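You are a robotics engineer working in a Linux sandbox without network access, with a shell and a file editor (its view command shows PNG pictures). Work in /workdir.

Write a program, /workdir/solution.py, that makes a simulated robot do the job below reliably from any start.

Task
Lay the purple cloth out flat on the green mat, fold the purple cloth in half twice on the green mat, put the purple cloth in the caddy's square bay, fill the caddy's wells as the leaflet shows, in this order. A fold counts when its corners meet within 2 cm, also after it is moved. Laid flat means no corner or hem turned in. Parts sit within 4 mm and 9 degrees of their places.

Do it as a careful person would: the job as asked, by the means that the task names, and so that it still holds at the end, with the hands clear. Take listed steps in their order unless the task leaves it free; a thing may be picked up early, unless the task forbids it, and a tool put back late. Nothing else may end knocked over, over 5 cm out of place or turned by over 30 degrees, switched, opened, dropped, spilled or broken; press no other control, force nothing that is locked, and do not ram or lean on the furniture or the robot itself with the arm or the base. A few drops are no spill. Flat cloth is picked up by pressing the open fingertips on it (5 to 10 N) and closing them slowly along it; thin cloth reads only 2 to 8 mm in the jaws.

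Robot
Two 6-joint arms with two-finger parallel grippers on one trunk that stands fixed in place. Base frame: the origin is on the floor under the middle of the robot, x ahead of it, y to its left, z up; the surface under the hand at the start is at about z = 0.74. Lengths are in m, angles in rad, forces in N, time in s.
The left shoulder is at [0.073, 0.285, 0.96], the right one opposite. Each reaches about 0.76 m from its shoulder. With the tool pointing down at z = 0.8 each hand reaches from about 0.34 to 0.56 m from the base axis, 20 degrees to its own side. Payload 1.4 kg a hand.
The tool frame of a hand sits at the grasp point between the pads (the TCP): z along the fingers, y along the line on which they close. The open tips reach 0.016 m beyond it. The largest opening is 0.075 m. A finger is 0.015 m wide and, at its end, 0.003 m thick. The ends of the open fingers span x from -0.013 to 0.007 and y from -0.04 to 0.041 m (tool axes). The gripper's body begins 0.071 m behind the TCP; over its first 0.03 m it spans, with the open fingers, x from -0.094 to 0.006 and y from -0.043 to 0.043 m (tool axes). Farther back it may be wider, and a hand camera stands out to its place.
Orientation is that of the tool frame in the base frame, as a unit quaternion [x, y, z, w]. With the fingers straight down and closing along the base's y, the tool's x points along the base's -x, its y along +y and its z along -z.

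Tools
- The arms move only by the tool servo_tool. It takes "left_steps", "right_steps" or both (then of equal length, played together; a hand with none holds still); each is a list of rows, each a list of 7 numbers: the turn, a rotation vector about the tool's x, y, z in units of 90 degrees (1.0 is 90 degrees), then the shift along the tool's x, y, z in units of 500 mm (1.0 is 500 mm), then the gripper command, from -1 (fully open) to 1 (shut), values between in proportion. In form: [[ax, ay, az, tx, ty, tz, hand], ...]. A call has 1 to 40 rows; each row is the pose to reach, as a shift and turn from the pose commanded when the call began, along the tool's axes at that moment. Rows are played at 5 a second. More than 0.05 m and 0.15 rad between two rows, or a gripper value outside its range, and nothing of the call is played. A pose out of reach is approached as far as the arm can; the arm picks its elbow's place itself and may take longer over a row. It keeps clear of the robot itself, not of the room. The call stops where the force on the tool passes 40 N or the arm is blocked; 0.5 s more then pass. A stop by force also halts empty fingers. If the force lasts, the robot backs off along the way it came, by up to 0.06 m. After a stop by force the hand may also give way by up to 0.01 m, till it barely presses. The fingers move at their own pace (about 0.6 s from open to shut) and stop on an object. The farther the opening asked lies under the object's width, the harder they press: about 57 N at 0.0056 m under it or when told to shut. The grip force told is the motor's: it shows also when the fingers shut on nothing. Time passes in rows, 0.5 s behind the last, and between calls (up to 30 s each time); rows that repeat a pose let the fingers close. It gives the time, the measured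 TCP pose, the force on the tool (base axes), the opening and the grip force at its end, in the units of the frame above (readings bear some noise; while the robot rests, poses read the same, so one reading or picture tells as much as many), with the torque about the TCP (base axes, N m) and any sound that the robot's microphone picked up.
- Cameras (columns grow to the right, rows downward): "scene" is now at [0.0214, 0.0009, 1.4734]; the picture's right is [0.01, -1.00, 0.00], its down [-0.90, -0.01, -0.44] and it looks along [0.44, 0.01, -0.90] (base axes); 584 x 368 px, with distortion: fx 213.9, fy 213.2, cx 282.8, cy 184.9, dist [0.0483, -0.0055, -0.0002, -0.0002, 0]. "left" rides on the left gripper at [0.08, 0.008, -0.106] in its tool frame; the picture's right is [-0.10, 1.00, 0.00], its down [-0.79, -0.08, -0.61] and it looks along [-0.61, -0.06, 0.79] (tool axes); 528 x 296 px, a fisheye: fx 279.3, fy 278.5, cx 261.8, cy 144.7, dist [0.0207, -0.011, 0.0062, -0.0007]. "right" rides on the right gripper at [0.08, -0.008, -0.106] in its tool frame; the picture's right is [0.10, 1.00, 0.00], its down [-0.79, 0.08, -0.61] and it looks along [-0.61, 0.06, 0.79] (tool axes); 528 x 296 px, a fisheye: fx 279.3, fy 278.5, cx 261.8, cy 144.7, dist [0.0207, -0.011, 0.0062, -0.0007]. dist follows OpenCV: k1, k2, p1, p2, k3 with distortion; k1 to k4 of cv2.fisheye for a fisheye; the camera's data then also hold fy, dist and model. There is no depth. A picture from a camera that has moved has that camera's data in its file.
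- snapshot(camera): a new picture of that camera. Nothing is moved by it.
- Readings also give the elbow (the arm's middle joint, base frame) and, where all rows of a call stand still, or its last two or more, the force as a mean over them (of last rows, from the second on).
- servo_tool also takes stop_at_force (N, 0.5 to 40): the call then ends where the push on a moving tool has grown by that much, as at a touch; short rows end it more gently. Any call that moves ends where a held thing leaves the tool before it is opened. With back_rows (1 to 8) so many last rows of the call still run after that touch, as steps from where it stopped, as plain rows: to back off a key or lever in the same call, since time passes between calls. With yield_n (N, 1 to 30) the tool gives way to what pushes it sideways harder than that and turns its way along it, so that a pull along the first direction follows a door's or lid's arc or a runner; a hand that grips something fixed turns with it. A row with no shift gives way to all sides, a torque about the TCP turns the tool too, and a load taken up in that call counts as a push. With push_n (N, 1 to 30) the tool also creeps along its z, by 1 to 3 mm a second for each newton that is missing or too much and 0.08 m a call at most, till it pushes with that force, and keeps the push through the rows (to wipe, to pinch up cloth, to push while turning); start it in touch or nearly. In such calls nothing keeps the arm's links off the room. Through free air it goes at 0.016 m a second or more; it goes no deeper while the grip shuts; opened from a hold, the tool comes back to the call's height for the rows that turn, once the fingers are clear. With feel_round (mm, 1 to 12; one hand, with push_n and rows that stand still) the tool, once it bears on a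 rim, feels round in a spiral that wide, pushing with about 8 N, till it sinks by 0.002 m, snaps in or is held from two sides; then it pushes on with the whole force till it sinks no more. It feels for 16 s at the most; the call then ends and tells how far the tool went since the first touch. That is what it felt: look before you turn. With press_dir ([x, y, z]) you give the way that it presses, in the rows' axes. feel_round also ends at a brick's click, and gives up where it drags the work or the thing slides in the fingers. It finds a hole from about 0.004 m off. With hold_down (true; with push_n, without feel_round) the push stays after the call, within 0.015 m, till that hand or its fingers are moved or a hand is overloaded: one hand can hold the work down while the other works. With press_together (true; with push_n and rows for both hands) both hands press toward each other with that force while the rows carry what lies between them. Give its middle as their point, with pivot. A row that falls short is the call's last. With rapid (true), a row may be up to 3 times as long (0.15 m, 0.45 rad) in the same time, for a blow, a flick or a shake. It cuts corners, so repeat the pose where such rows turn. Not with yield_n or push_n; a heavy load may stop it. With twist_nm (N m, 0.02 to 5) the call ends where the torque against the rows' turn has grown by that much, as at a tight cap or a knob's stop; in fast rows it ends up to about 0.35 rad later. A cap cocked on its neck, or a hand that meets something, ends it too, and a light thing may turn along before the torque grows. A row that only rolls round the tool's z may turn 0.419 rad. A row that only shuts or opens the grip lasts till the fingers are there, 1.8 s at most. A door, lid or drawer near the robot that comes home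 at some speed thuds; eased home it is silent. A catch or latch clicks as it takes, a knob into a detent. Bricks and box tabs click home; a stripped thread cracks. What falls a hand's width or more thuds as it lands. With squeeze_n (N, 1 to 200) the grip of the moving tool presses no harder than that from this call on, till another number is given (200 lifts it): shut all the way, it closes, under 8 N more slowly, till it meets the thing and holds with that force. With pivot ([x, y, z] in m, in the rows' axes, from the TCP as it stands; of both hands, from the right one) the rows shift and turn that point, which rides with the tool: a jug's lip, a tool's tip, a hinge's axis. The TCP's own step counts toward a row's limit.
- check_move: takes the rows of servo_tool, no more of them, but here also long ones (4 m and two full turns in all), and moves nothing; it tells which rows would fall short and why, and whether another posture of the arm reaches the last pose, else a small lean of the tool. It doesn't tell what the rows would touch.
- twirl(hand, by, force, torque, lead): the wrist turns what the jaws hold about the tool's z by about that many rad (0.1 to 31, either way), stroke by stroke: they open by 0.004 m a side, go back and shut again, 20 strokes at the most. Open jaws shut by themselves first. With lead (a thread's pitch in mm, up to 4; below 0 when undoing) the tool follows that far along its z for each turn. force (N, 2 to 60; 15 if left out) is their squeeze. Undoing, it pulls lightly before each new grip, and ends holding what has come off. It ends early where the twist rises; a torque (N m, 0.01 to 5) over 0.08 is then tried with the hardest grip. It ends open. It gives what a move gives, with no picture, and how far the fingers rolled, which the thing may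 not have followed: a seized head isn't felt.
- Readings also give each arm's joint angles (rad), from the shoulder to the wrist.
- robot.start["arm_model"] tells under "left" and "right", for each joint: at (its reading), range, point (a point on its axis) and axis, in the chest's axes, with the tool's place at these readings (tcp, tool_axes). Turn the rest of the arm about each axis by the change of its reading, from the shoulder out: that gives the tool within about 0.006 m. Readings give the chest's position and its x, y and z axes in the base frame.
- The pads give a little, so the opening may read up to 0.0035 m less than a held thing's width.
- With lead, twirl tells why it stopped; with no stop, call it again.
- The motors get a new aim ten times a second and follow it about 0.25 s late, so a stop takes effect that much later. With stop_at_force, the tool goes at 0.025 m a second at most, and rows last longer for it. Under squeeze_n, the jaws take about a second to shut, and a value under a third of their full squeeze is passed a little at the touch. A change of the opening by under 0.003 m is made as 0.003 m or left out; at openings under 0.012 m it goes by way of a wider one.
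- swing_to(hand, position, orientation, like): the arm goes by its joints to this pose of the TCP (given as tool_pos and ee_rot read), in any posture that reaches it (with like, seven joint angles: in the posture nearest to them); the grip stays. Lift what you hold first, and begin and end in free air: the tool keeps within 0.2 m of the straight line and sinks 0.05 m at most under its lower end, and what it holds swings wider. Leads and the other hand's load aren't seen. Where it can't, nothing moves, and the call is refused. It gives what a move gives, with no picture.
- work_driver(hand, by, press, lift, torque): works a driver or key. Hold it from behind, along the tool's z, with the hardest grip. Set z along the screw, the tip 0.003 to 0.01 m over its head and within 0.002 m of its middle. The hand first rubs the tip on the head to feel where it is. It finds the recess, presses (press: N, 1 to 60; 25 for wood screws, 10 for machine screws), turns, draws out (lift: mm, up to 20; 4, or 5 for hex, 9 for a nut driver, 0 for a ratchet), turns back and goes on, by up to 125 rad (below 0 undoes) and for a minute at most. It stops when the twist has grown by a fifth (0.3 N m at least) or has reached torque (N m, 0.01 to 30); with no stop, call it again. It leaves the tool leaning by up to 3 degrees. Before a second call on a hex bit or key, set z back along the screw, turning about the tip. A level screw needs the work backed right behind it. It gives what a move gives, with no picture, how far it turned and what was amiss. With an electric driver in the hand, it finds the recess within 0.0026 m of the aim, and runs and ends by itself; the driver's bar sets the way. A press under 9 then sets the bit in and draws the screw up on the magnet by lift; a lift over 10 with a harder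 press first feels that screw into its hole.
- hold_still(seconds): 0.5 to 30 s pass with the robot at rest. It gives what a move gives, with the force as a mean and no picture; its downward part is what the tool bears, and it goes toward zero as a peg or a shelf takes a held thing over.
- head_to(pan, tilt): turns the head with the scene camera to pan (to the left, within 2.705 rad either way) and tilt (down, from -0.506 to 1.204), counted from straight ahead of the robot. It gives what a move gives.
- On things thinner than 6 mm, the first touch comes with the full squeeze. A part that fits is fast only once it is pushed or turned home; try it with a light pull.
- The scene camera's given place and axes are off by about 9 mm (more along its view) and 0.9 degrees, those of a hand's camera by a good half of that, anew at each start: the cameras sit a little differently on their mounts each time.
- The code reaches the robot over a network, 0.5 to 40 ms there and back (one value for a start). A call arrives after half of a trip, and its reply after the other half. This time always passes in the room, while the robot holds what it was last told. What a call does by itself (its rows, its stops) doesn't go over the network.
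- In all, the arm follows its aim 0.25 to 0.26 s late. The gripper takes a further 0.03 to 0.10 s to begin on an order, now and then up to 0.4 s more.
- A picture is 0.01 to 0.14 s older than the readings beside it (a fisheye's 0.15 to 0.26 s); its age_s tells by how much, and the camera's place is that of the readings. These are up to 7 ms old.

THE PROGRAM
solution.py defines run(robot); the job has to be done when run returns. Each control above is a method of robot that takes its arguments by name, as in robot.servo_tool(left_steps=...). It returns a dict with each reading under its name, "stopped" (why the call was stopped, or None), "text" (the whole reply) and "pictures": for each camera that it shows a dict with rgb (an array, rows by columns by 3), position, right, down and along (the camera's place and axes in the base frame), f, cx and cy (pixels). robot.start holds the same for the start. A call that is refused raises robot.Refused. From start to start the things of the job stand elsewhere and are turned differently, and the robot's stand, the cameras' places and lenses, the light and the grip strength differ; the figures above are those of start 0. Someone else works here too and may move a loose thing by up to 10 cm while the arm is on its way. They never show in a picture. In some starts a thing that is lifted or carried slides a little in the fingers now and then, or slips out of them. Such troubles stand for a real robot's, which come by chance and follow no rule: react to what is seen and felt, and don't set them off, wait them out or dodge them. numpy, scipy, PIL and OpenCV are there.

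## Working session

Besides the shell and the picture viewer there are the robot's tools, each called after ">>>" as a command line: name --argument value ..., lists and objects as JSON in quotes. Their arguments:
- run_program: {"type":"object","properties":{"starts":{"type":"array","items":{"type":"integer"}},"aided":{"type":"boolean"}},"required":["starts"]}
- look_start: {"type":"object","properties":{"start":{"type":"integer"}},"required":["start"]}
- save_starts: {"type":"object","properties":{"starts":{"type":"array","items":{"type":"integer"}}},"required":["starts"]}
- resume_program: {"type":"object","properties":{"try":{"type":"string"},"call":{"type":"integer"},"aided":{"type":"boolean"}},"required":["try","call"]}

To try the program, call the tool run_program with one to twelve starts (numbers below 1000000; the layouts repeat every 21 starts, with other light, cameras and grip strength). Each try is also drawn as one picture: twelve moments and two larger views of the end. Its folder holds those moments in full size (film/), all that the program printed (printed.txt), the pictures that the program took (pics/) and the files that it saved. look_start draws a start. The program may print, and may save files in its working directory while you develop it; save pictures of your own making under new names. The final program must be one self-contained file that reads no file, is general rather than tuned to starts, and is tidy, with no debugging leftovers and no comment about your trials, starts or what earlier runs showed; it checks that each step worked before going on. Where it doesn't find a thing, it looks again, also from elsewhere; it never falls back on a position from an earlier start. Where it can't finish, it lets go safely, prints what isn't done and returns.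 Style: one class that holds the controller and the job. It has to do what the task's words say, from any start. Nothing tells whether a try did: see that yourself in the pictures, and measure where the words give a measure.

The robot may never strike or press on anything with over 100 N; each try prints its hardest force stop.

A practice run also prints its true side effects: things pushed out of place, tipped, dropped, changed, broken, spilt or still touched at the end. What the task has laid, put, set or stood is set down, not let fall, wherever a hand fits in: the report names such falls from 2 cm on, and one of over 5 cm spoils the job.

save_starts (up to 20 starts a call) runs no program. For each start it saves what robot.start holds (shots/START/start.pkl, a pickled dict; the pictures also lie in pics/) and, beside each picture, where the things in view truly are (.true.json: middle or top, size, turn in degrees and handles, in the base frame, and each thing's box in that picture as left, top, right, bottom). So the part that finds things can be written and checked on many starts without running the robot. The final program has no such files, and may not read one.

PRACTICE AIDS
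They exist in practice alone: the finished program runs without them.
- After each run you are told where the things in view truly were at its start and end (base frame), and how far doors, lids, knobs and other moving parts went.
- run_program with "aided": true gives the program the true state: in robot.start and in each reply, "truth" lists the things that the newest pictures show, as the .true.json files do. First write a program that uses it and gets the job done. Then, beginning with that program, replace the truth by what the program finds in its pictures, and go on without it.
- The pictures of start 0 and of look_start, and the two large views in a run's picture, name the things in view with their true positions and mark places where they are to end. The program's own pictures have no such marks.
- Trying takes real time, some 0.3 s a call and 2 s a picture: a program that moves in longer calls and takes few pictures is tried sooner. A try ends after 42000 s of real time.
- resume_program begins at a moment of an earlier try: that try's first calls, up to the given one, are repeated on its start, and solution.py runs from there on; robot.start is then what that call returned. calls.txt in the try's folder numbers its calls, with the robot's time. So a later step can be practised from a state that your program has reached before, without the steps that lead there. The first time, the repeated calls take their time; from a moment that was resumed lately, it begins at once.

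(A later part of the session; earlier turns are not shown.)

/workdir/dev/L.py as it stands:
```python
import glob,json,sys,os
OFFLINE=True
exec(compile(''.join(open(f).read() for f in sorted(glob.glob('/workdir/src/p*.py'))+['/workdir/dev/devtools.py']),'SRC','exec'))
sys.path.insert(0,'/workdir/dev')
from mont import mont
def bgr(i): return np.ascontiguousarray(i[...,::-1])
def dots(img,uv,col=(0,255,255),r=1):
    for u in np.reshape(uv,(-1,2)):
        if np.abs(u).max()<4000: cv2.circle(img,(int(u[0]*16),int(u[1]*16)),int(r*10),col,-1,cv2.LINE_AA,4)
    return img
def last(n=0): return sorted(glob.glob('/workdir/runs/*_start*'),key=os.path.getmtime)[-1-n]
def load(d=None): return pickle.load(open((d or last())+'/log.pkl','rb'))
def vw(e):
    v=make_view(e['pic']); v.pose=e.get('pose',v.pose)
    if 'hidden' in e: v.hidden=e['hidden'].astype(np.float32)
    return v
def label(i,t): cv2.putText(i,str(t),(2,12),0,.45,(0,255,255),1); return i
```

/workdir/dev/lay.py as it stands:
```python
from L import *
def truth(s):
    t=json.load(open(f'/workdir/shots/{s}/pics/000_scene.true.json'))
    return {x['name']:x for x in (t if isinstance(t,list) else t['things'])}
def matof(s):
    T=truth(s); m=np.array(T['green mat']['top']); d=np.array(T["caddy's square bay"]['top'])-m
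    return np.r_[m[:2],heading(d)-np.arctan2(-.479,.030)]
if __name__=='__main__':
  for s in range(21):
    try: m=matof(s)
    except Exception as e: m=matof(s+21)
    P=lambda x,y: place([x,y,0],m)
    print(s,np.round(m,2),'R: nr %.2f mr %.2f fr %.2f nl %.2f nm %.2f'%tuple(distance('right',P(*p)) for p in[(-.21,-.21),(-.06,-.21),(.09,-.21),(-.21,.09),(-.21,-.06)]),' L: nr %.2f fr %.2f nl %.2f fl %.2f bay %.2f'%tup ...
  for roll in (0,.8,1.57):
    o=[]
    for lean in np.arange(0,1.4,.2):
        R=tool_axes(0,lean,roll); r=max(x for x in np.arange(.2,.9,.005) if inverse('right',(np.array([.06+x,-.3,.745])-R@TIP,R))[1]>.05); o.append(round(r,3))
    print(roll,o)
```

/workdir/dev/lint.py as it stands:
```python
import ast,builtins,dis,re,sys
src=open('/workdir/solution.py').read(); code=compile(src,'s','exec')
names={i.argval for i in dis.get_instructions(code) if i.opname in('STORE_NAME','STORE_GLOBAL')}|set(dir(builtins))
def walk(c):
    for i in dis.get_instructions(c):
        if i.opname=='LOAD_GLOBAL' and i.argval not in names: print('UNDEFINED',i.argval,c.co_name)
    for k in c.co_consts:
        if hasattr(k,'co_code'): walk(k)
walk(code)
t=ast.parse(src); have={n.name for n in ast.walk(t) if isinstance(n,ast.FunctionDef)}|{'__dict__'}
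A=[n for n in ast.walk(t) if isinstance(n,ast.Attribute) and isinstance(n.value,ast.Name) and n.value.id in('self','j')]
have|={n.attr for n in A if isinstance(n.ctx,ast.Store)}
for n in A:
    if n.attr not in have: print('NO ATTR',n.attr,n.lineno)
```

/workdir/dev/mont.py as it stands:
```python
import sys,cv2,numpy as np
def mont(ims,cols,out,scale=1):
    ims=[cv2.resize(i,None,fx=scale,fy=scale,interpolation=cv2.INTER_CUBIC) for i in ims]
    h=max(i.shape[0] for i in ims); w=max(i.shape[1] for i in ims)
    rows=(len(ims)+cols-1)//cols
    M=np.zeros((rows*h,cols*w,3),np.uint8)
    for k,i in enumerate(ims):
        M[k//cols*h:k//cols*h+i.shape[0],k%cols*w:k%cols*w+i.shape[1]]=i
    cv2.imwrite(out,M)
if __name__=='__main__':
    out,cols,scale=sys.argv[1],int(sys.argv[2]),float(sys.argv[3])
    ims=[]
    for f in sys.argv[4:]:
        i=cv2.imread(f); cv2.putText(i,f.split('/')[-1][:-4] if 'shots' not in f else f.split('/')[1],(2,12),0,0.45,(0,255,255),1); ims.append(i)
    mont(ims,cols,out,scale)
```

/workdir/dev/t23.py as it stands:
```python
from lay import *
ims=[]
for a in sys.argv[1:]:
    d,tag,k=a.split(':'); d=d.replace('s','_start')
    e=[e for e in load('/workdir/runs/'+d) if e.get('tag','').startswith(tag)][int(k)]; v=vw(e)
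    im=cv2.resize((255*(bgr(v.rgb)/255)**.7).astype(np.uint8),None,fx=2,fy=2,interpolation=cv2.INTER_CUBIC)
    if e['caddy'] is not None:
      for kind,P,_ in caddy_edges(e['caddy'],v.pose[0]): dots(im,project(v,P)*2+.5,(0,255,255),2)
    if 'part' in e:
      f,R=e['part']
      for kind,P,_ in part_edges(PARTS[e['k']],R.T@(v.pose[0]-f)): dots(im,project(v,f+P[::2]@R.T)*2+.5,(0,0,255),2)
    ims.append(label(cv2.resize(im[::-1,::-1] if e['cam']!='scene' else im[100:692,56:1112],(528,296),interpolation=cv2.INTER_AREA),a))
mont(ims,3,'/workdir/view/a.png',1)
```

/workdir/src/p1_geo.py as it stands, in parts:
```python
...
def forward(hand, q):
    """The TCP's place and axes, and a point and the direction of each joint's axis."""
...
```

View /workdir/view/a.png

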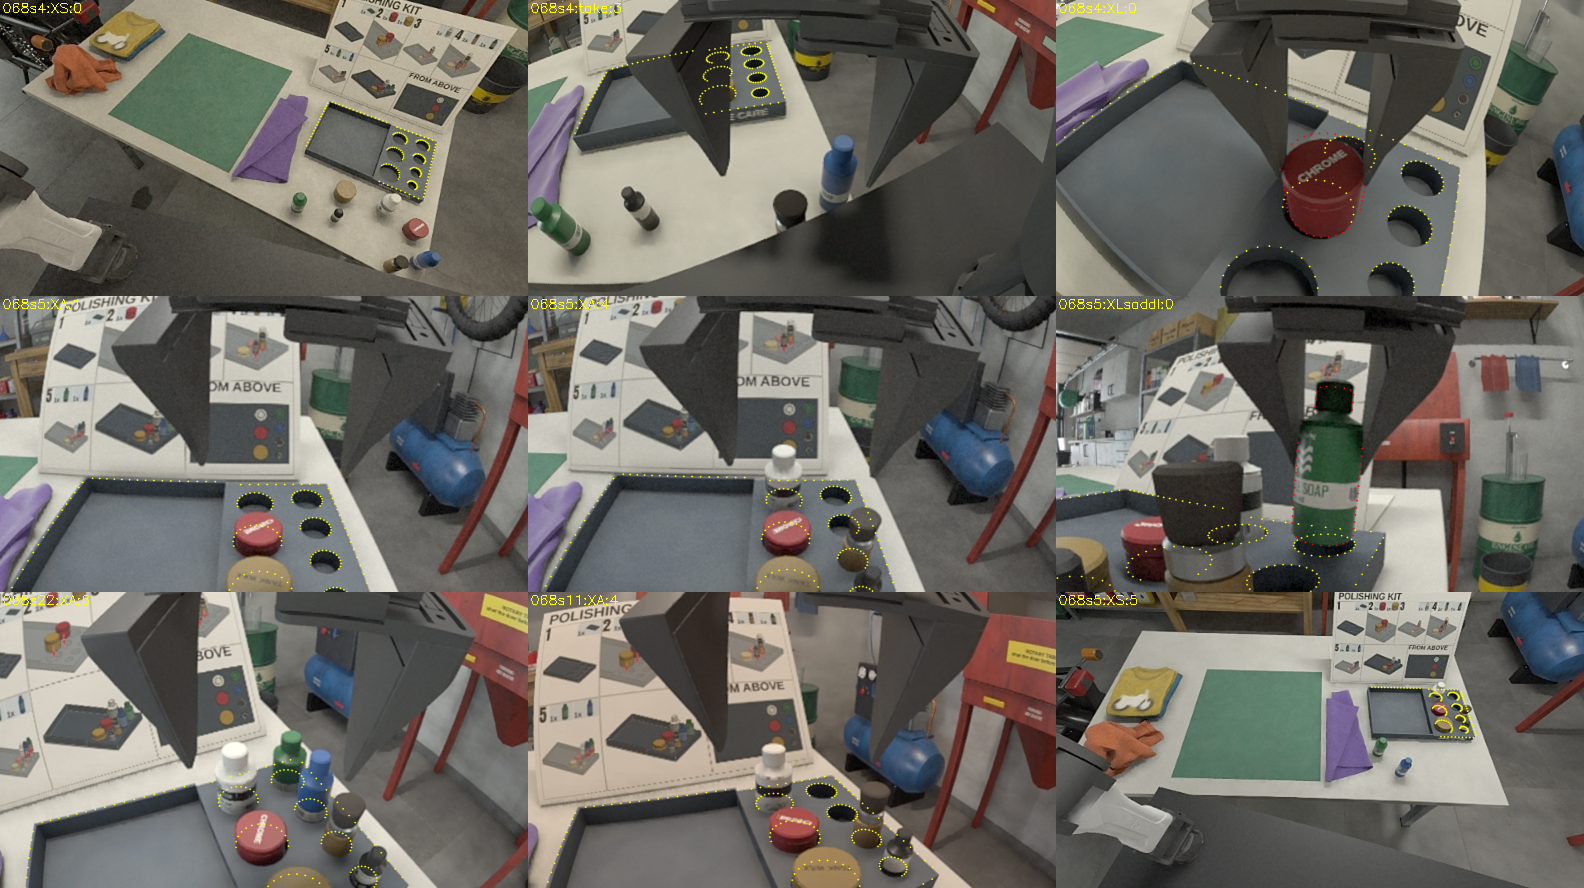

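```bash
cd /workdir/dev; cat > t28.py <<'E'
from L import *
L=np.load('/workdir/runs/068_start5/lag.npy'); L=L[L[:,0]==-1]; c,q=L[:,2:8],L[:,8:14]; r=np.hypot(L[:,17]-.06,L[:,18]+.3)
for i in np.r_[np.nonzero(r>.62)[0][::4],np.arange(len(L)-30,len(L),6)]: print(i,'r%.3f'%r[i],'z%.3f'%L[i,19],q[i],np.round(1e3*(c[i]-q[i])).astype(int),np.round(1e3*(forward('right',c[i])[0]-L[i,17:20])).astype(int),L[i,14:17])
for e in load('/workdir/runs/068_start5'):
    if e.get('tag','')[:2] in('XA','XL'): print(e['tag'],[(t['centre'],t['yaw'],t['tilt']) for t in e['truth'] if t['name']=='caddy'],np.round(e['caddy'],3)) if e['tag'][2:] in('saddl','touch') else 0
E
python3 t28.py; python3 t23.py 068s5:XLsaddl:1 068s5:XLsaddl:4 068s5:XLsaddl:7 068s5:XLwax:0 068s5:XLwax:1 068s5:XLwax:4
```

```text
108 r0.635 z0.844 [0.136 1.131 0.756 0.536 1.709 0.073] [  5  10  13 -27  10  -6] [ 1  1 -7] [1.3 0.6 0.2]
112 r0.641 z0.836 [0.134 1.22  0.607 0.614 1.716 0.072] [ -5  14 -18   5  -4  -5] [ 1 -3 -3] [-4.9 -0.2 -0.3]
116 r0.641 z0.812 [0.087 1.18  0.794 0.435 1.581 0.115] [  0 -18  13 -12  -5   4] [1 2 7] [ 5.2 -0.3 -0.5]
178 r0.656 z0.831 [-0.141  1.419  0.309  0.668  0.967 -0.347] [ -2  51 -82  46  -7  -8] [-2  0 -6] [-3.4  0.5  1.3]
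182 r0.664 z0.832 [-0.147  1.414  0.344  0.592  0.948 -0.351] [  -3   87 -124   86   15   -8] [ -6  -4 -21] [ 3.3 -1.1  3.7]
186 r0.650 z0.833 [-0.145  1.349  0.44   0.628  0.97  -0.344] [  -2  162 -344  174   -5   -3] [ 2 -1  4] [ 3.2 -0.4 -1.9]
190 r0.652 z0.832 [-0.141  1.403  0.328  0.681  0.972 -0.346] [  -1   57 -100   44  -16  -10] [ 1  2 -2] [-3.3  0.   0.1]
194 r0.661 z0.832 [-0.148  1.436  0.284  0.648  0.96  -0.351] [ -8  59 -64  43   1  -8] [ -5  -5 -18] [0.7 0.6 2. ]
198 r0.650 z0.831 [-0.148  1.323  0.506  0.574  0.949 -0.351] [  -3  258 -543  290   -5   -8] [-2 -1  4] [ 7.5 -1.7 -0.1]
202 r0.655 z0.831 [-0.14   1.365  0.424  0.6    0.962 -0.335] [ -5  34 -54  27 -13 -11] [ 0 -2 -3] [-6.4  1.5  0.9]
206 r0.662 z0.831 [-0.15   1.431  0.305  0.627  0.946 -0.34 ] [ -5  54 -48  37   8  -5] [ -6  -4 -20] [-1.4  1.   2.7]
210 r0.657 z0.833 [-0.15   1.395  0.365  0.623  0.958 -0.335] [  -1  142 -293  162    0   -1] [-3  0 -1] [ 2.8 -0.5  2.1]
214 r0.657 z0.832 [-0.133  1.379  0.394  0.609  0.97  -0.328] [   5   86 -166   92  -11  -10] [ 0  5 -3] [-1.1 -0.8 -0.4]
218 r0.665 z0.832 [-0.134  1.426  0.321  0.595  0.949 -0.328] [  -9   74 -101   73   12   -8] [ -6  -6 -18] [1.6 0.5 2.6]
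222 r0.654 z0.830 [-0.141  1.307  0.557  0.51   0.958 -0.328] [   5  297 -624  338    1    2] [-2  4  3] [ 7.6 -2.4  0.4]
226 r0.661 z0.864 [-0.103  1.213  0.611  0.497  1.058 -0.382] [  1 -15 -19  13   5  -7] [ 3 -1 15] [ 3.9 -0.5 -1.4]
246 r0.625 z0.802 [-0.017  1.276  0.581  0.681  1.583  0.105] [-3 -3  2 19  9 -9] [-4 -3 -1] [-7.7  0.   1.1]
223 r0.634 z0.825 [-0.141  1.173  0.834  0.389  0.963 -0.326] [    9   565 -1194   615     5     7] [ 1  5 10] [ 7.  -1.7 -0.8]
229 r0.527 z0.924 [0.04  0.737 1.075 0.829 1.583 0.093] [  4 -14 -13   3   4   6] [ 2  2 11] [-4.7 -0.9 -1.3]
235 r0.365 z0.780 [ 0.412  0.375  2.363 -0.187  1.58   0.113] [  3   6  12 -12   1  -1] [-3 -1 -4] [1.3 0.2 0.6]
241 r0.619 z0.822 [-0.061  1.314  0.417  0.84   1.445  0.133] [ -3  43 -73  38  -5   6] [ 0 -1 -3] [-0.6  0.5  0.3]
247 r0.620 z0.798 [-0.019  1.276  0.592  0.691  1.581  0.105] [-1 -3 -9  9 11 -9] [ 1 -3  4] [-4.   0.5 -1.6]
XLtouch [([0.63, -0.196, 0.755], -77.0, 0)] [ 0.623 -0.188  0.234]
XAtouch [([0.63, -0.196, 0.755], -77.0, 0)] [ 0.625 -0.188  0.224]
XLsaddl [([0.63, -0.196, 0.755], -77.0, 0)] [ 0.625 -0.188  0.224]
XLsaddl [([0.63, -0.196, 0.755], -77.0, 0)] [ 0.625 -0.188  0.224]
XLsaddl [([0.63, -0.196, 0.755], -77.0, 0)] [ 0.625 -0.188  0.224]
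XLsaddl [([0.63, -0.196, 0.755], -77.0, 0)] [ 0.625 -0.188  0.224]
XLsaddl [([0.63, -0.196, 0.755], -77.0, 0)] [ 0.625 -0.188  0.224]
XLsaddl [([0.63, -0.196, 0.755], -77.0, 0)] [ 0.625 -0.188  0.224]
XLsaddl [([0.63, -0.196, 0.755], -77.0, 0)] [ 0.625 -0.188  0.224]
XLsaddl [([0.63, -0.196, 0.755], -77.0, 0)] [ 0.625 -0.188  0.224]
XAsaddl [([0.63, -0.196, 0.755], -77.0, 0)] [ 0.629 -0.186  0.222]
```

View /workdir/view/a.png

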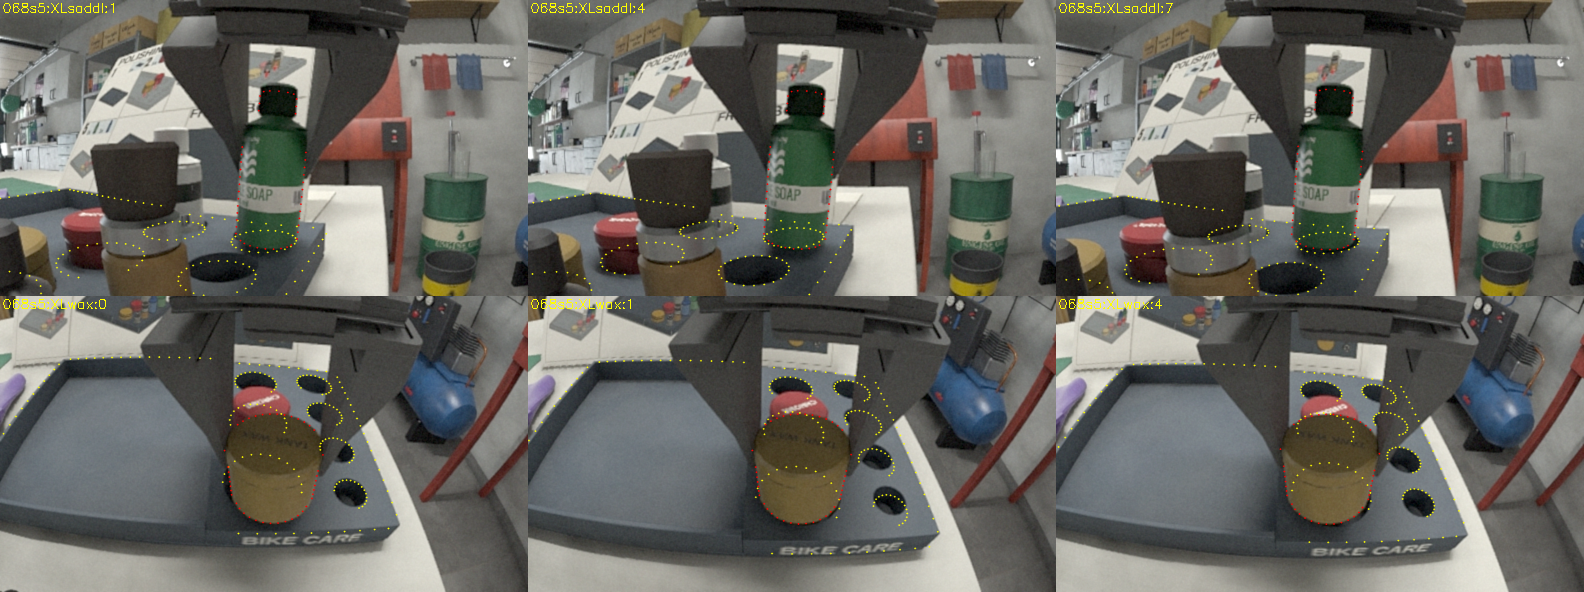

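```bash
cd /workdir/dev; cat > t29.py <<'E'
from L import *
for d in sorted(glob.glob('/workdir/runs/06[1568]_*')):
    S=[]
    for e in load(d):
        for t in e['truth'] or []:
            if t['name']=='caddy':
                k=(*t['centre'],t['yaw'],t['tilt'])
                if k not in S: S.append(k)
    print(d[-11:],S)
E
python3 t29.py
```

```text
061_start22 [(0.532, -0.446, 0.755, -84.0, 0)]
061_start25 [(0.504, -0.195, 0.755, -104.0, 0)]
061_start27 [(0.473, -0.464, 0.755, -92.0, 0)]
061_start29 [(0.496, -0.146, 0.755, -93.0, 0)]
061_start32 [(0.64, -0.448, 0.755, -83.0, 0)]
061_start37 [(0.602, -0.419, 0.755, -83.0, 0)]
/065_start0 [(0.531, -0.327, 0.755, -77.0, 0), (0.532, -0.327, 0.755, -77.0, 0), (0.532, -0.327, 0.755, -76.0, 0)]
065_start13 [(0.602, -0.469, 0.755, -82.0, 0)]
/065_start4 [(0.504, -0.195, 0.755, -104.0, 0)]
/066_start0 [(0.531, -0.327, 0.755, -77.0, 0), (0.531, -0.327, 0.755, -76.0, 0), (0.532, -0.327, 0.755, -76.0, 0)]
066_start11 [(0.64, -0.448, 0.755, -83.0, 0), (0.639, -0.447, 0.755, -83.0, 0), (0.641, -0.448, 0.755, -83.0, 0)]
066_start19 [(0.686, -0.099, 0.755, -55.0, 0), (0.687, -0.099, 0.755, -55.0, 0)]
066_start22 [(0.532, -0.446, 0.755, -84.0, 0), (0.533, -0.446, 0.755, -84.0, 0), (0.533, -0.447, 0.755, -84.0, 0)]
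066_start37 [(0.602, -0.419, 0.755, -83.0, 0), (0.603, -0.419, 0.755, -83.0, 0)]
/066_start4 [(0.504, -0.195, 0.755, -104.0, 0), (0.505, -0.195, 0.755, -104.0, 0)]
/066_start5 [(0.63, -0.196, 0.755, -77.0, 0)]
/066_start6 [(0.473, -0.464, 0.755, -92.0, 0), (0.472, -0.464, 0.755, -92.0, 0)]
068_start11 [(0.64, -0.448, 0.755, -83.0, 0)]
068_start22 [(0.532, -0.446, 0.755, -84.0, 0)]
068_start37 [(0.602, -0.419, 0.755, -83.0, 0)]
/068_start4 [(0.504, -0.195, 0.755, -104.0, 0)]
/068_start5 [(0.63, -0.196, 0.755, -77.0, 0)]
/068_start6 [(0.473, -0.464, 0.755, -92.0, 0)]
```

```bash
cd /workdir && cat mk.sh && cat dbg.sh && wc -l src/* && cat src/p0_head.py src/p1_geo.py
```

```text
#!/bin/bash
# usage: mk.sh [experiment file]
cd /workdir
if [ -n "$1" ]; then cat src/p*.py dev/devtools.py "$@" > solution.py; else cat src/p*.py src/tail.py > solution.py; fi
python3 -m py_compile solution.py
python3 dev/lint.py
#!/bin/bash
cd /workdir; for d in $(ls -td runs/*_start*/ | head -${1:-1} | tac); do echo "== $d"; cat $d/dbg.txt | tr -d , | tr "\n" ";" | sed "s/MARK /@/g"; echo; done
   89 src/p0_head.py
  235 src/p1_geo.py
  362 src/p2_vis.py
  349 src/p3_ctl.py
   63 src/p3z_world.py
  350 src/p4_cloth.py
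  122 src/p5_parts.py
 1570 total
"""Lay the purple cloth flat, fold it twice, stow it in the caddy and fill the caddy's wells.

The green mat anchors the frame in which everything is measured. Each hand picture is
registered on the edges of the mat and the caddy, and these registrations keep a model of
each arm's errors up to date, so that all goals can be given as true poses.
"""
from collections import namedtuple
from contextlib import suppress
from functools import lru_cache
from itertools import combinations, product
from types import SimpleNamespace

import cv2
import numpy as np
from scipy.optimize import least_squares
from scipy.spatial.distance import cdist
from scipy.spatial.transform import Rotation

# ---- The robot -------------------------------------------------------------------------
SIDE = {"left": 1, "right": -1}
JOINT_RANGE = np.array([[-2.583, 3.019], [-1.536, 2.059], [0.035, 3.054],
                        [-1.536, 1.536], [0.035, 3.107], [-2.059, 2.059]])
JOINT_LAG = np.array([0.005, 0.016, 0.012, 0.007, 0.007, 0.006])
MOST_ROLL = 1.92
UPPER_ARM, FOREARM, WRIST_DROP = 0.264, np.array([0.245, 0.0, 0.06]), 0.074
WRIST_TO_TCP = np.array([0.0439, 0.0, 0.1663])
DOWN = np.diag([-1.0, 1.0, -1.0])
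UP = np.array([0.0, 0.0, 1.0])
FULL_OPENING = 0.075
TIP = np.array([0.0, 0.0, 0.016])
# Outline of the finger on the +y side as the hand camera sees it; y counts from its pad.
FINGER = np.array([[0.0082, 0.0221, -0.0532], [0.0072, 0.0071, -0.0141], [0.0054, 0.0033, 0.016],
                   [0.0046, 0.0007, 0.016], [-0.0052, 0.0006, 0.016], [-0.0166, 0.0003, 0.0004],
                   [-0.0393, 0.0008, -0.0276]])
# Balls round the wrist, the gripper, its camera and its fingers: place in the tool frame and radius.
HAND_BALLS = np.array([[-0.045, 0, -0.167, 0.055], [-0.042, 0, -0.068, 0.08], [0.082, 0, -0.118, 0.04], [-0.017, 0, -0.003, 0.052]])
SHOULDER_PLATE = ([-1, -0.42, 0.8], [0.146, 0.42, 0.845])
# Spread of an arm's errors: joint zeros, sag of joints 2 to 5, base place and tilt, tool place and tilt.
ARM_SPREAD = np.array([0.02, 0.03, 0.03, 0.04, 0.04, 0.04, 0.003, 0.003, 0.015, 0.015,
                       0.02, 0.02, 0.01, 0.012, 0.015, 0.02, 0.002, 0.002, 0.003, 0.007, 0.007, 0.007])

# ---- The things of the job -------------------------------------------------------------
TABLE_Z, MAT_Z, MAT_HALF = 0.74, 0.741, 0.22
# The caddy's own frame: x away from the robot, y from the wells towards the square bay.
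CADDY_HALF = np.array([0.0965, 0.1575])
BAY_MIDDLE, BAY_HALF, BAY_Z, WALL_Z = np.array([0.0, 0.061]), 0.0925, 0.745, 0.77
BLOCK_Z, WELL_Z = 0.766, 0.746
WELLS = np.array([[-0.060, -0.0665, 0.026], [0.002, -0.0665, 0.023], [0.060, -0.0665, 0.020],
                  [-0.068, -0.1265, 0.012], [-0.027, -0.1265, 0.014], [0.018, -0.1265, 0.016],
                  [0.066, -0.1265, 0.018]])
# The hands keep out of the room behind the caddy, where the leaflet leans.
LEAFLET_ROOM = ([0.135, -0.3, 0], [1, 0.3, 1.02])
# The parts in the leaflet's order. For shares of the height, `profile` gives the share of the radius,
# and `looks` the logarithms of red and blue over green and the brightness beside the table's.
Part = namedtuple("Part", "name step well radius height profile looks")
TIN = (0, 0.91), (0.04, 0.97), (0.72, 0.97), (0.74, 1), (0.96, 1), (1, 0.94)
BOTTLE = (0, 0.9), (0.02, 1), (0.72, 1), (0.82, 0.58), (0.98, 0.58), (1, 0.52)
BRUSH = (0, 0.88), (0.02, 1), (0.6, 1), (0.62, 0.93), (0.74, 0.86), (0.98, 0.98), (1, 0.9)
PARTS = (
    Part("chrome paste tin", 1, 1, 0.022, 0.040, TIN, ((0.4, 0.7, 0, 0.22), (0.7, 0.8, 0, 0.22), (1, 0.75, 0.03, 0.5))),
    Part("wax tin", 1, 0, 0.025, 0.040, TIN, ((0.4, 0.17, -0.4, 0.28), (0.7, 0.17, -0.45, 0.28), (1, 0.17, -0.35, 0.62))),
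    Part("alloy polish bottle", 2, 2, 0.019, 0.085, BOTTLE,
         ((0.15, 0, -0.02, 0.6), (0.35, 0, -0.02, 0.65), (0.54, 0, -0.02, 0.36), (0.76, 0, 0, 1.0), (1, 0, 0, 1.3))),
    Part("spoke brush", 3, 4, 0.013, 0.075, BRUSH,
         ((0.2, 0.22, -0.36, 0.33), (0.45, 0.22, -0.36, 0.36), (0.88, 0.04, -0.03, 0.2), (1, 0.06, -0.04, 0.34))),
    Part("touch-up paint bottle", 3, 3, 0.011, 0.060, BOTTLE,
         ((0.2, 0, -0.03, 0.22), (0.56, 0, 0, 0.5), (0.8, 0, 0, 0.24), (1, 0, 0, 0.33))),
    Part("saddle soap bottle", 4, 6, 0.017, 0.080, BOTTLE,
         ((0.14, -0.25, -0.2, 0.3), (0.6, -0.4, -0.28, 0.3), (0.76, -0.45, -0.3, 0.36), (1, -0.4, -0.26, 0.52))),
    Part("visor spray bottle", 4, 5, 0.015, 0.090, BOTTLE,
         ((0.14, -0.18, 0.3, 0.3), (0.6, -0.26, 0.42, 0.38), (0.76, -0.35, 0.5, 0.4), (1, -0.3, 0.46, 0.54))))
CLOTH_SIDE, CLOTH_Z, STACK_Z, RAISED_Z = 0.30, 0.745, 0.755, 0.763
HIGH = 0.805
# A part is tilted by this angle as it enters its well.
DIP = 0.13
# The least x at which an upright hand can pinch a hem beside the robot's shoulder plate.
NEAREST_CORNER = 0.228
# In a bite at the cloth's edge, the outer fingertip comes down this far beside it.
OUTSIDE = 0.011
# The soft arm is led this far into the cloth, so that the outer fingertip slides and the inner one stays.
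LEAD = 0.012
CORNER_BITE = {"left": 0.022, "right": 0.028}
# A corner of the cloth's outline as seen from `eye`; `share` tells how much of a disc round it is cloth.
Corner = namedtuple("Corner", "point outward share eye")


class Trouble(Exception):
    """A step did not work out."""


# ---- Geometry --------------------------------------------------------------------------
def turn(vector):
    return Rotation.from_rotvec(vector).as_matrix()


def turn_of(matrix):
    return Rotation.from_matrix(matrix).as_rotvec()


def about_x(angle):
    c, s = np.cos(angle), np.sin(angle)
    return np.array([[1, 0, 0], [0, c, -s], [0, s, c]])


def about_y(angle):
    c, s = np.cos(angle), np.sin(angle)
    return np.array([[c, 0, s], [0, 1, 0], [-s, 0, c]])


def about_z(angle):
    c, s = np.cos(angle), np.sin(angle)
    return np.array([[c, -s, 0], [s, c, 0], [0, 0, 1]])


def unit(vector):
    return vector / (np.linalg.norm(vector, axis=-1, keepdims=True) + 1e-12)


def wrap(angle, period=2 * np.pi):
    return (angle + period / 2) % period - period / 2


def heading(vector):
    return np.arctan2(vector[1], vector[0])


def towards(angle):
    return np.array([np.cos(angle), np.sin(angle), 0.0])


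def at_height(point, z):
    return np.array([point[0], point[1], z])


def place(points, frame):
    """Points given in a frame (x, y, yaw) on the table, in the base frame."""
    return np.asarray(points, float) @ about_z(frame[2]).T + [frame[0], frame[1], 0]


def local(points, frame):
    return (np.asarray(points, float) - [frame[0], frame[1], 0]) @ about_z(frame[2])


def hem_frame(corners):
    """The frame at the middle of a hem, with y from its right to its left corner."""
    return np.r_[(corners["left"] + corners["right"])[:2] / 2, heading(corners["left"] - corners["right"]) - np.pi / 2]


def hem_spot(hand, offset, facing):
    """The spot that lies at `offset` from a hem's corner, as seen from the hem's middle (x into the cloth)."""
    x, y, _ = offset @ about_z(facing)
    return np.array([x, y + SIDE[hand] * CLOTH_SIDE / 2, 0])


def tool_axes(facing, lean=0.0, roll=0.0):
    """Fingers down, rolled about the vertical, then leaning their tips towards `facing`."""
    return about_z(facing) @ about_y(-lean) @ about_z(roll) @ DOWN


def jaw_axes(closing, tilt=0.0, lean=0.0, flipped=False):
    """Fingers down and closing along the heading `closing`, their tips tilted that way and leaning across it."""
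    return about_z(closing - np.pi / 2) @ about_x(tilt) @ about_y(-lean) @ about_z(np.pi * flipped) @ DOWN


def holding_pose(foot, height, facing, lean):
    """The fingertips' pose with the pads round an upright part, this high over its foot."""
    axes = tool_axes(facing, lean)
    return foot + height * UP + axes @ [0.003, 0, 0.01], axes


def between(start, end, share):
    return (start[0] + share * (end[0] - start[0]),
            start[1] @ turn(share * turn_of(start[1].T @ end[1])))


def stride(start, end, length, angle):
    """How many steps of this length and this angle lie between two poses."""
    return max(np.linalg.norm(end[0] - start[0]) / length, np.linalg.norm(turn_of(start[1].T @ end[1])) / angle)


def gap_to_robot(pose):
    """How far the hand, with its TCP at this pose, stays from the robot's shoulders and their plate."""
    balls = pose[0] + HAND_BALLS[:, :3] @ pose[1].T
    shoulders = np.sqrt((balls[:, 0] - 0.06) ** 2 + (np.abs(balls[:, 1]) - 0.3) ** 2 + np.maximum(balls[:, 2] - 0.96, 0) ** 2) - 0.052
    return (np.minimum(gap_to_box(balls, *SHOULDER_PLATE), shoulders) - HAND_BALLS[:, 3]).min()


def arm_base(hand):
    return np.array([0.06, 0.3 * SIDE[hand], 0.96])


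def bearing(hand, point):
    return heading(np.asarray(point)[:2] - arm_base(hand)[:2])


def distance(hand, point):
    return np.linalg.norm(np.asarray(point)[:2] - arm_base(hand)[:2])


def better_flipped(hand, *stations):
    """Whether the hand rolls less over these (point, closing heading) pairs when it is turned half round."""
    rolls = np.unwrap([closing - np.pi / 2 - bearing(hand, point) for point, closing in stations])
    return abs(wrap((rolls.min() + rolls.max()) / 2)) > np.pi / 2


def forward(hand, q):
    """The TCP's place and axes, and a point and the direction of each joint's axis."""
    side, base = SIDE[hand], arm_base(hand)
    axes = about_z(-side * q[0])
    point = base + axes @ [0.02, 0, 0]
    joints = [(base, -side * UP), (point, axes[:, 1])]
    axes = axes @ about_y(q[1])
    point = point + axes @ [0, 0, UPPER_ARM]
    joints.append((point, axes[:, 1]))
    axes = axes @ about_y(q[2] - np.pi / 2)
    point = point + axes @ FOREARM
    joints.append((point, axes[:, 1]))
    axes = axes @ about_y(q[3] - np.pi / 2)
    point = point - WRIST_DROP * axes[:, 2]
    joints.append((point, side * axes[:, 0]))
    axes = axes @ about_x(side * (q[4] - np.pi / 2))
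    joints.append((point, side * axes[:, 2]))
    axes = axes @ about_z(side * q[5]) @ DOWN
    return point + axes @ WRIST_TO_TCP, axes, joints


def inverse(hand, pose):
    """Joint angles for a pose, and how far (rad) they stay inside the arm's reach."""
    side, forearm = SIDE[hand], np.linalg.norm(FOREARM)
    wrist = pose[0] - pose[1] @ WRIST_TO_TCP - arm_base(hand)
    swing = heading(wrist)
    m = about_z(-swing) @ pose[1] @ DOWN
    pitch, yaw, roll = np.arctan2(m[0, 2], m[2, 2]), np.arcsin(-m[1, 2]), np.arctan2(m[1, 0], m[1, 1])
    out = np.hypot(wrist[0], wrist[1]) - 0.02 + WRIST_DROP * np.sin(pitch)
    up = wrist[2] + WRIST_DROP * np.cos(pitch)
    span = np.hypot(out, up)
    bend = np.arccos(np.clip((span ** 2 - UPPER_ARM ** 2 - forearm ** 2) / (2 * UPPER_ARM * forearm), -1, 1))
    shoulder = np.arctan2(out, up) - np.arctan2(forearm * np.sin(bend), UPPER_ARM + forearm * np.cos(bend))
    elbow = bend + np.arctan2(FOREARM[2], FOREARM[0])
    q = np.array([-side * swing, shoulder, elbow, pitch + np.pi - shoulder - elbow,
                  side * yaw + np.pi / 2, side * roll])
    return q, min((q - JOINT_RANGE[:, 0]).min(), (JOINT_RANGE[:, 1] - q).min(),
                  10 * (UPPER_ARM + forearm - span), 10 * gap_to_robot(pose))


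def true_pose(hand, q, errors, slopes=False):
    """Where the tool truly is at these readings; with `slopes` also the derivative by `errors`."""
    point, axes, joints = forward(hand, q)
    masses = [(1.2, (joints[1][0] + joints[2][0]) / 2), (1.0, (joints[2][0] + joints[3][0]) / 2),
              (0.4, joints[4][0]), (0.9, point + axes @ [-0.04, 0, -0.11])]
    load = np.zeros(6)
    for j in range(1, 5):
        lever = sum(mass * (middle - joints[j][0]) for mass, middle in masses[j - 1:])
        load[j] = 9.8 * (lever[0] * joints[j][1][1] - lever[1] * joints[j][1][0])
    point, axes, joints = forward(hand, q + errors[:6] + load * np.r_[0, errors[6:10], 0])
    tilt, base = turn(errors[13:16]), arm_base(hand)
    pose = (base + errors[10:13] + tilt @ (point + axes @ errors[16:19] - base),
            tilt @ axes @ turn(errors[19:22]))
    if not slopes:
        return pose
    by_joint = np.array([np.r_[np.cross(axis, point - origin), axis] for origin, axis in joints]).T
    by_tilt = np.array([np.r_[np.cross(axis, point - base), axis] for axis in np.eye(3)]).T
    return pose, np.c_[by_joint, (by_joint * load)[:, 1:5], np.eye(6)[:, :3], by_tilt,
                       np.kron(np.eye(2), axes)]


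def camera_on_tool(hand, shift):
    side = SIDE[hand]
    axes = Rotation.from_matrix(np.array([[-0.097 * side, 0.9953, 0.0], [-0.7877, -0.0768 * side, -0.6113],
                                          [-0.6084, -0.0593 * side, 0.7914]]).T).as_matrix()
    return np.array([0.0794, 0.0083 * side, -0.1055]) + shift[:3], turn(shift[3:]) @ axes


def compose(outer, inner):
    return outer[0] + outer[1] @ inner[0], outer[1] @ inner[1]


def nudged(pose, change):
    return pose[0] + change[:3], turn(change[3:6]) @ pose[1]


def outline(corners, step, closed=True, trim=0.0):
    """Points along a polygon's sides, and the sides' directions there."""
    corners = np.asarray(corners, float)
    points, directions = [], []
    for a, b in zip(corners, np.roll(corners, -1, 0) if closed else corners[1:]):
        length = np.linalg.norm(b - a) - 2 * trim
        count = max(1, int(length / step))
        points.append(a + (trim + (np.arange(count)[:, None] + 0.5) / count * length) * unit(b - a))
        directions.append(np.tile(unit(b - a), (count, 1)))
    return np.concatenate(points), np.concatenate(directions)



@lru_cache(maxsize=64)
def hand_points(opening):
    """Points on the fingers, and on the rest of the hand with its camera, counted from the fingertips."""
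    finger = outline(np.r_[FINGER, [[-0.06, 0.015, -0.06]]], 0.005)[0] + [0, opening / 2, 0]
    body = [outline([[x, -0.048, z], [x, 0.048, z], [back, 0.048, z], [back, -0.048, z]], 0.012)[0]
            for x, back, z in ((0.008, -0.094, -0.069), (-0.025, -0.06, -0.069), (0.01, -0.094, -0.1),
                               (0.01, -0.09, -0.135), (0, -0.085, -0.17), (0, -0.085, -0.21))]
    eye, lens = camera_on_tool("right", np.zeros(6))
    body += [outline([[-0.024, -0.022, z], [0.024, -0.022, z], [0.024, 0.022, z], [-0.024, 0.022, z]], 0.01)[0] @ lens.T + eye
             for z in (0.0, -0.015, -0.03)]
    return np.r_[finger, finger * [1, -1, 1]] - TIP, np.concatenate(body) - TIP


def gap_to_box(points, low, high):
    beyond = np.maximum(low - points, points - high)
    return np.linalg.norm(np.maximum(beyond, 0), axis=-1) + np.minimum(beyond.max(-1), 0)


def gap_to_part(points, part, foot):
    offset = points - foot
    spots = np.stack([np.hypot(offset[..., 0], offset[..., 1]), offset[..., 2]], -1)
    return np.minimum(gap_to_box(spots, [-1, -1], [part.radius, 0.78 * part.height]),
                      gap_to_box(spots, [-1, -1], [part.radius * part.profile[-2][1], part.height]))


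def arm_points(hand, q):
    """Points along the middle of an arm, from the shoulder to the fingertips and the camera."""
    point, axes, joints = forward(hand, q)
    chain = [joint[0] for joint in joints[1:5]] + [point + axes @ spot for spot in ([-0.044, 0, -0.085], [0.08, 0, -0.11], TIP)]
    return outline(chain, 0.015, closed=False)[0]
```

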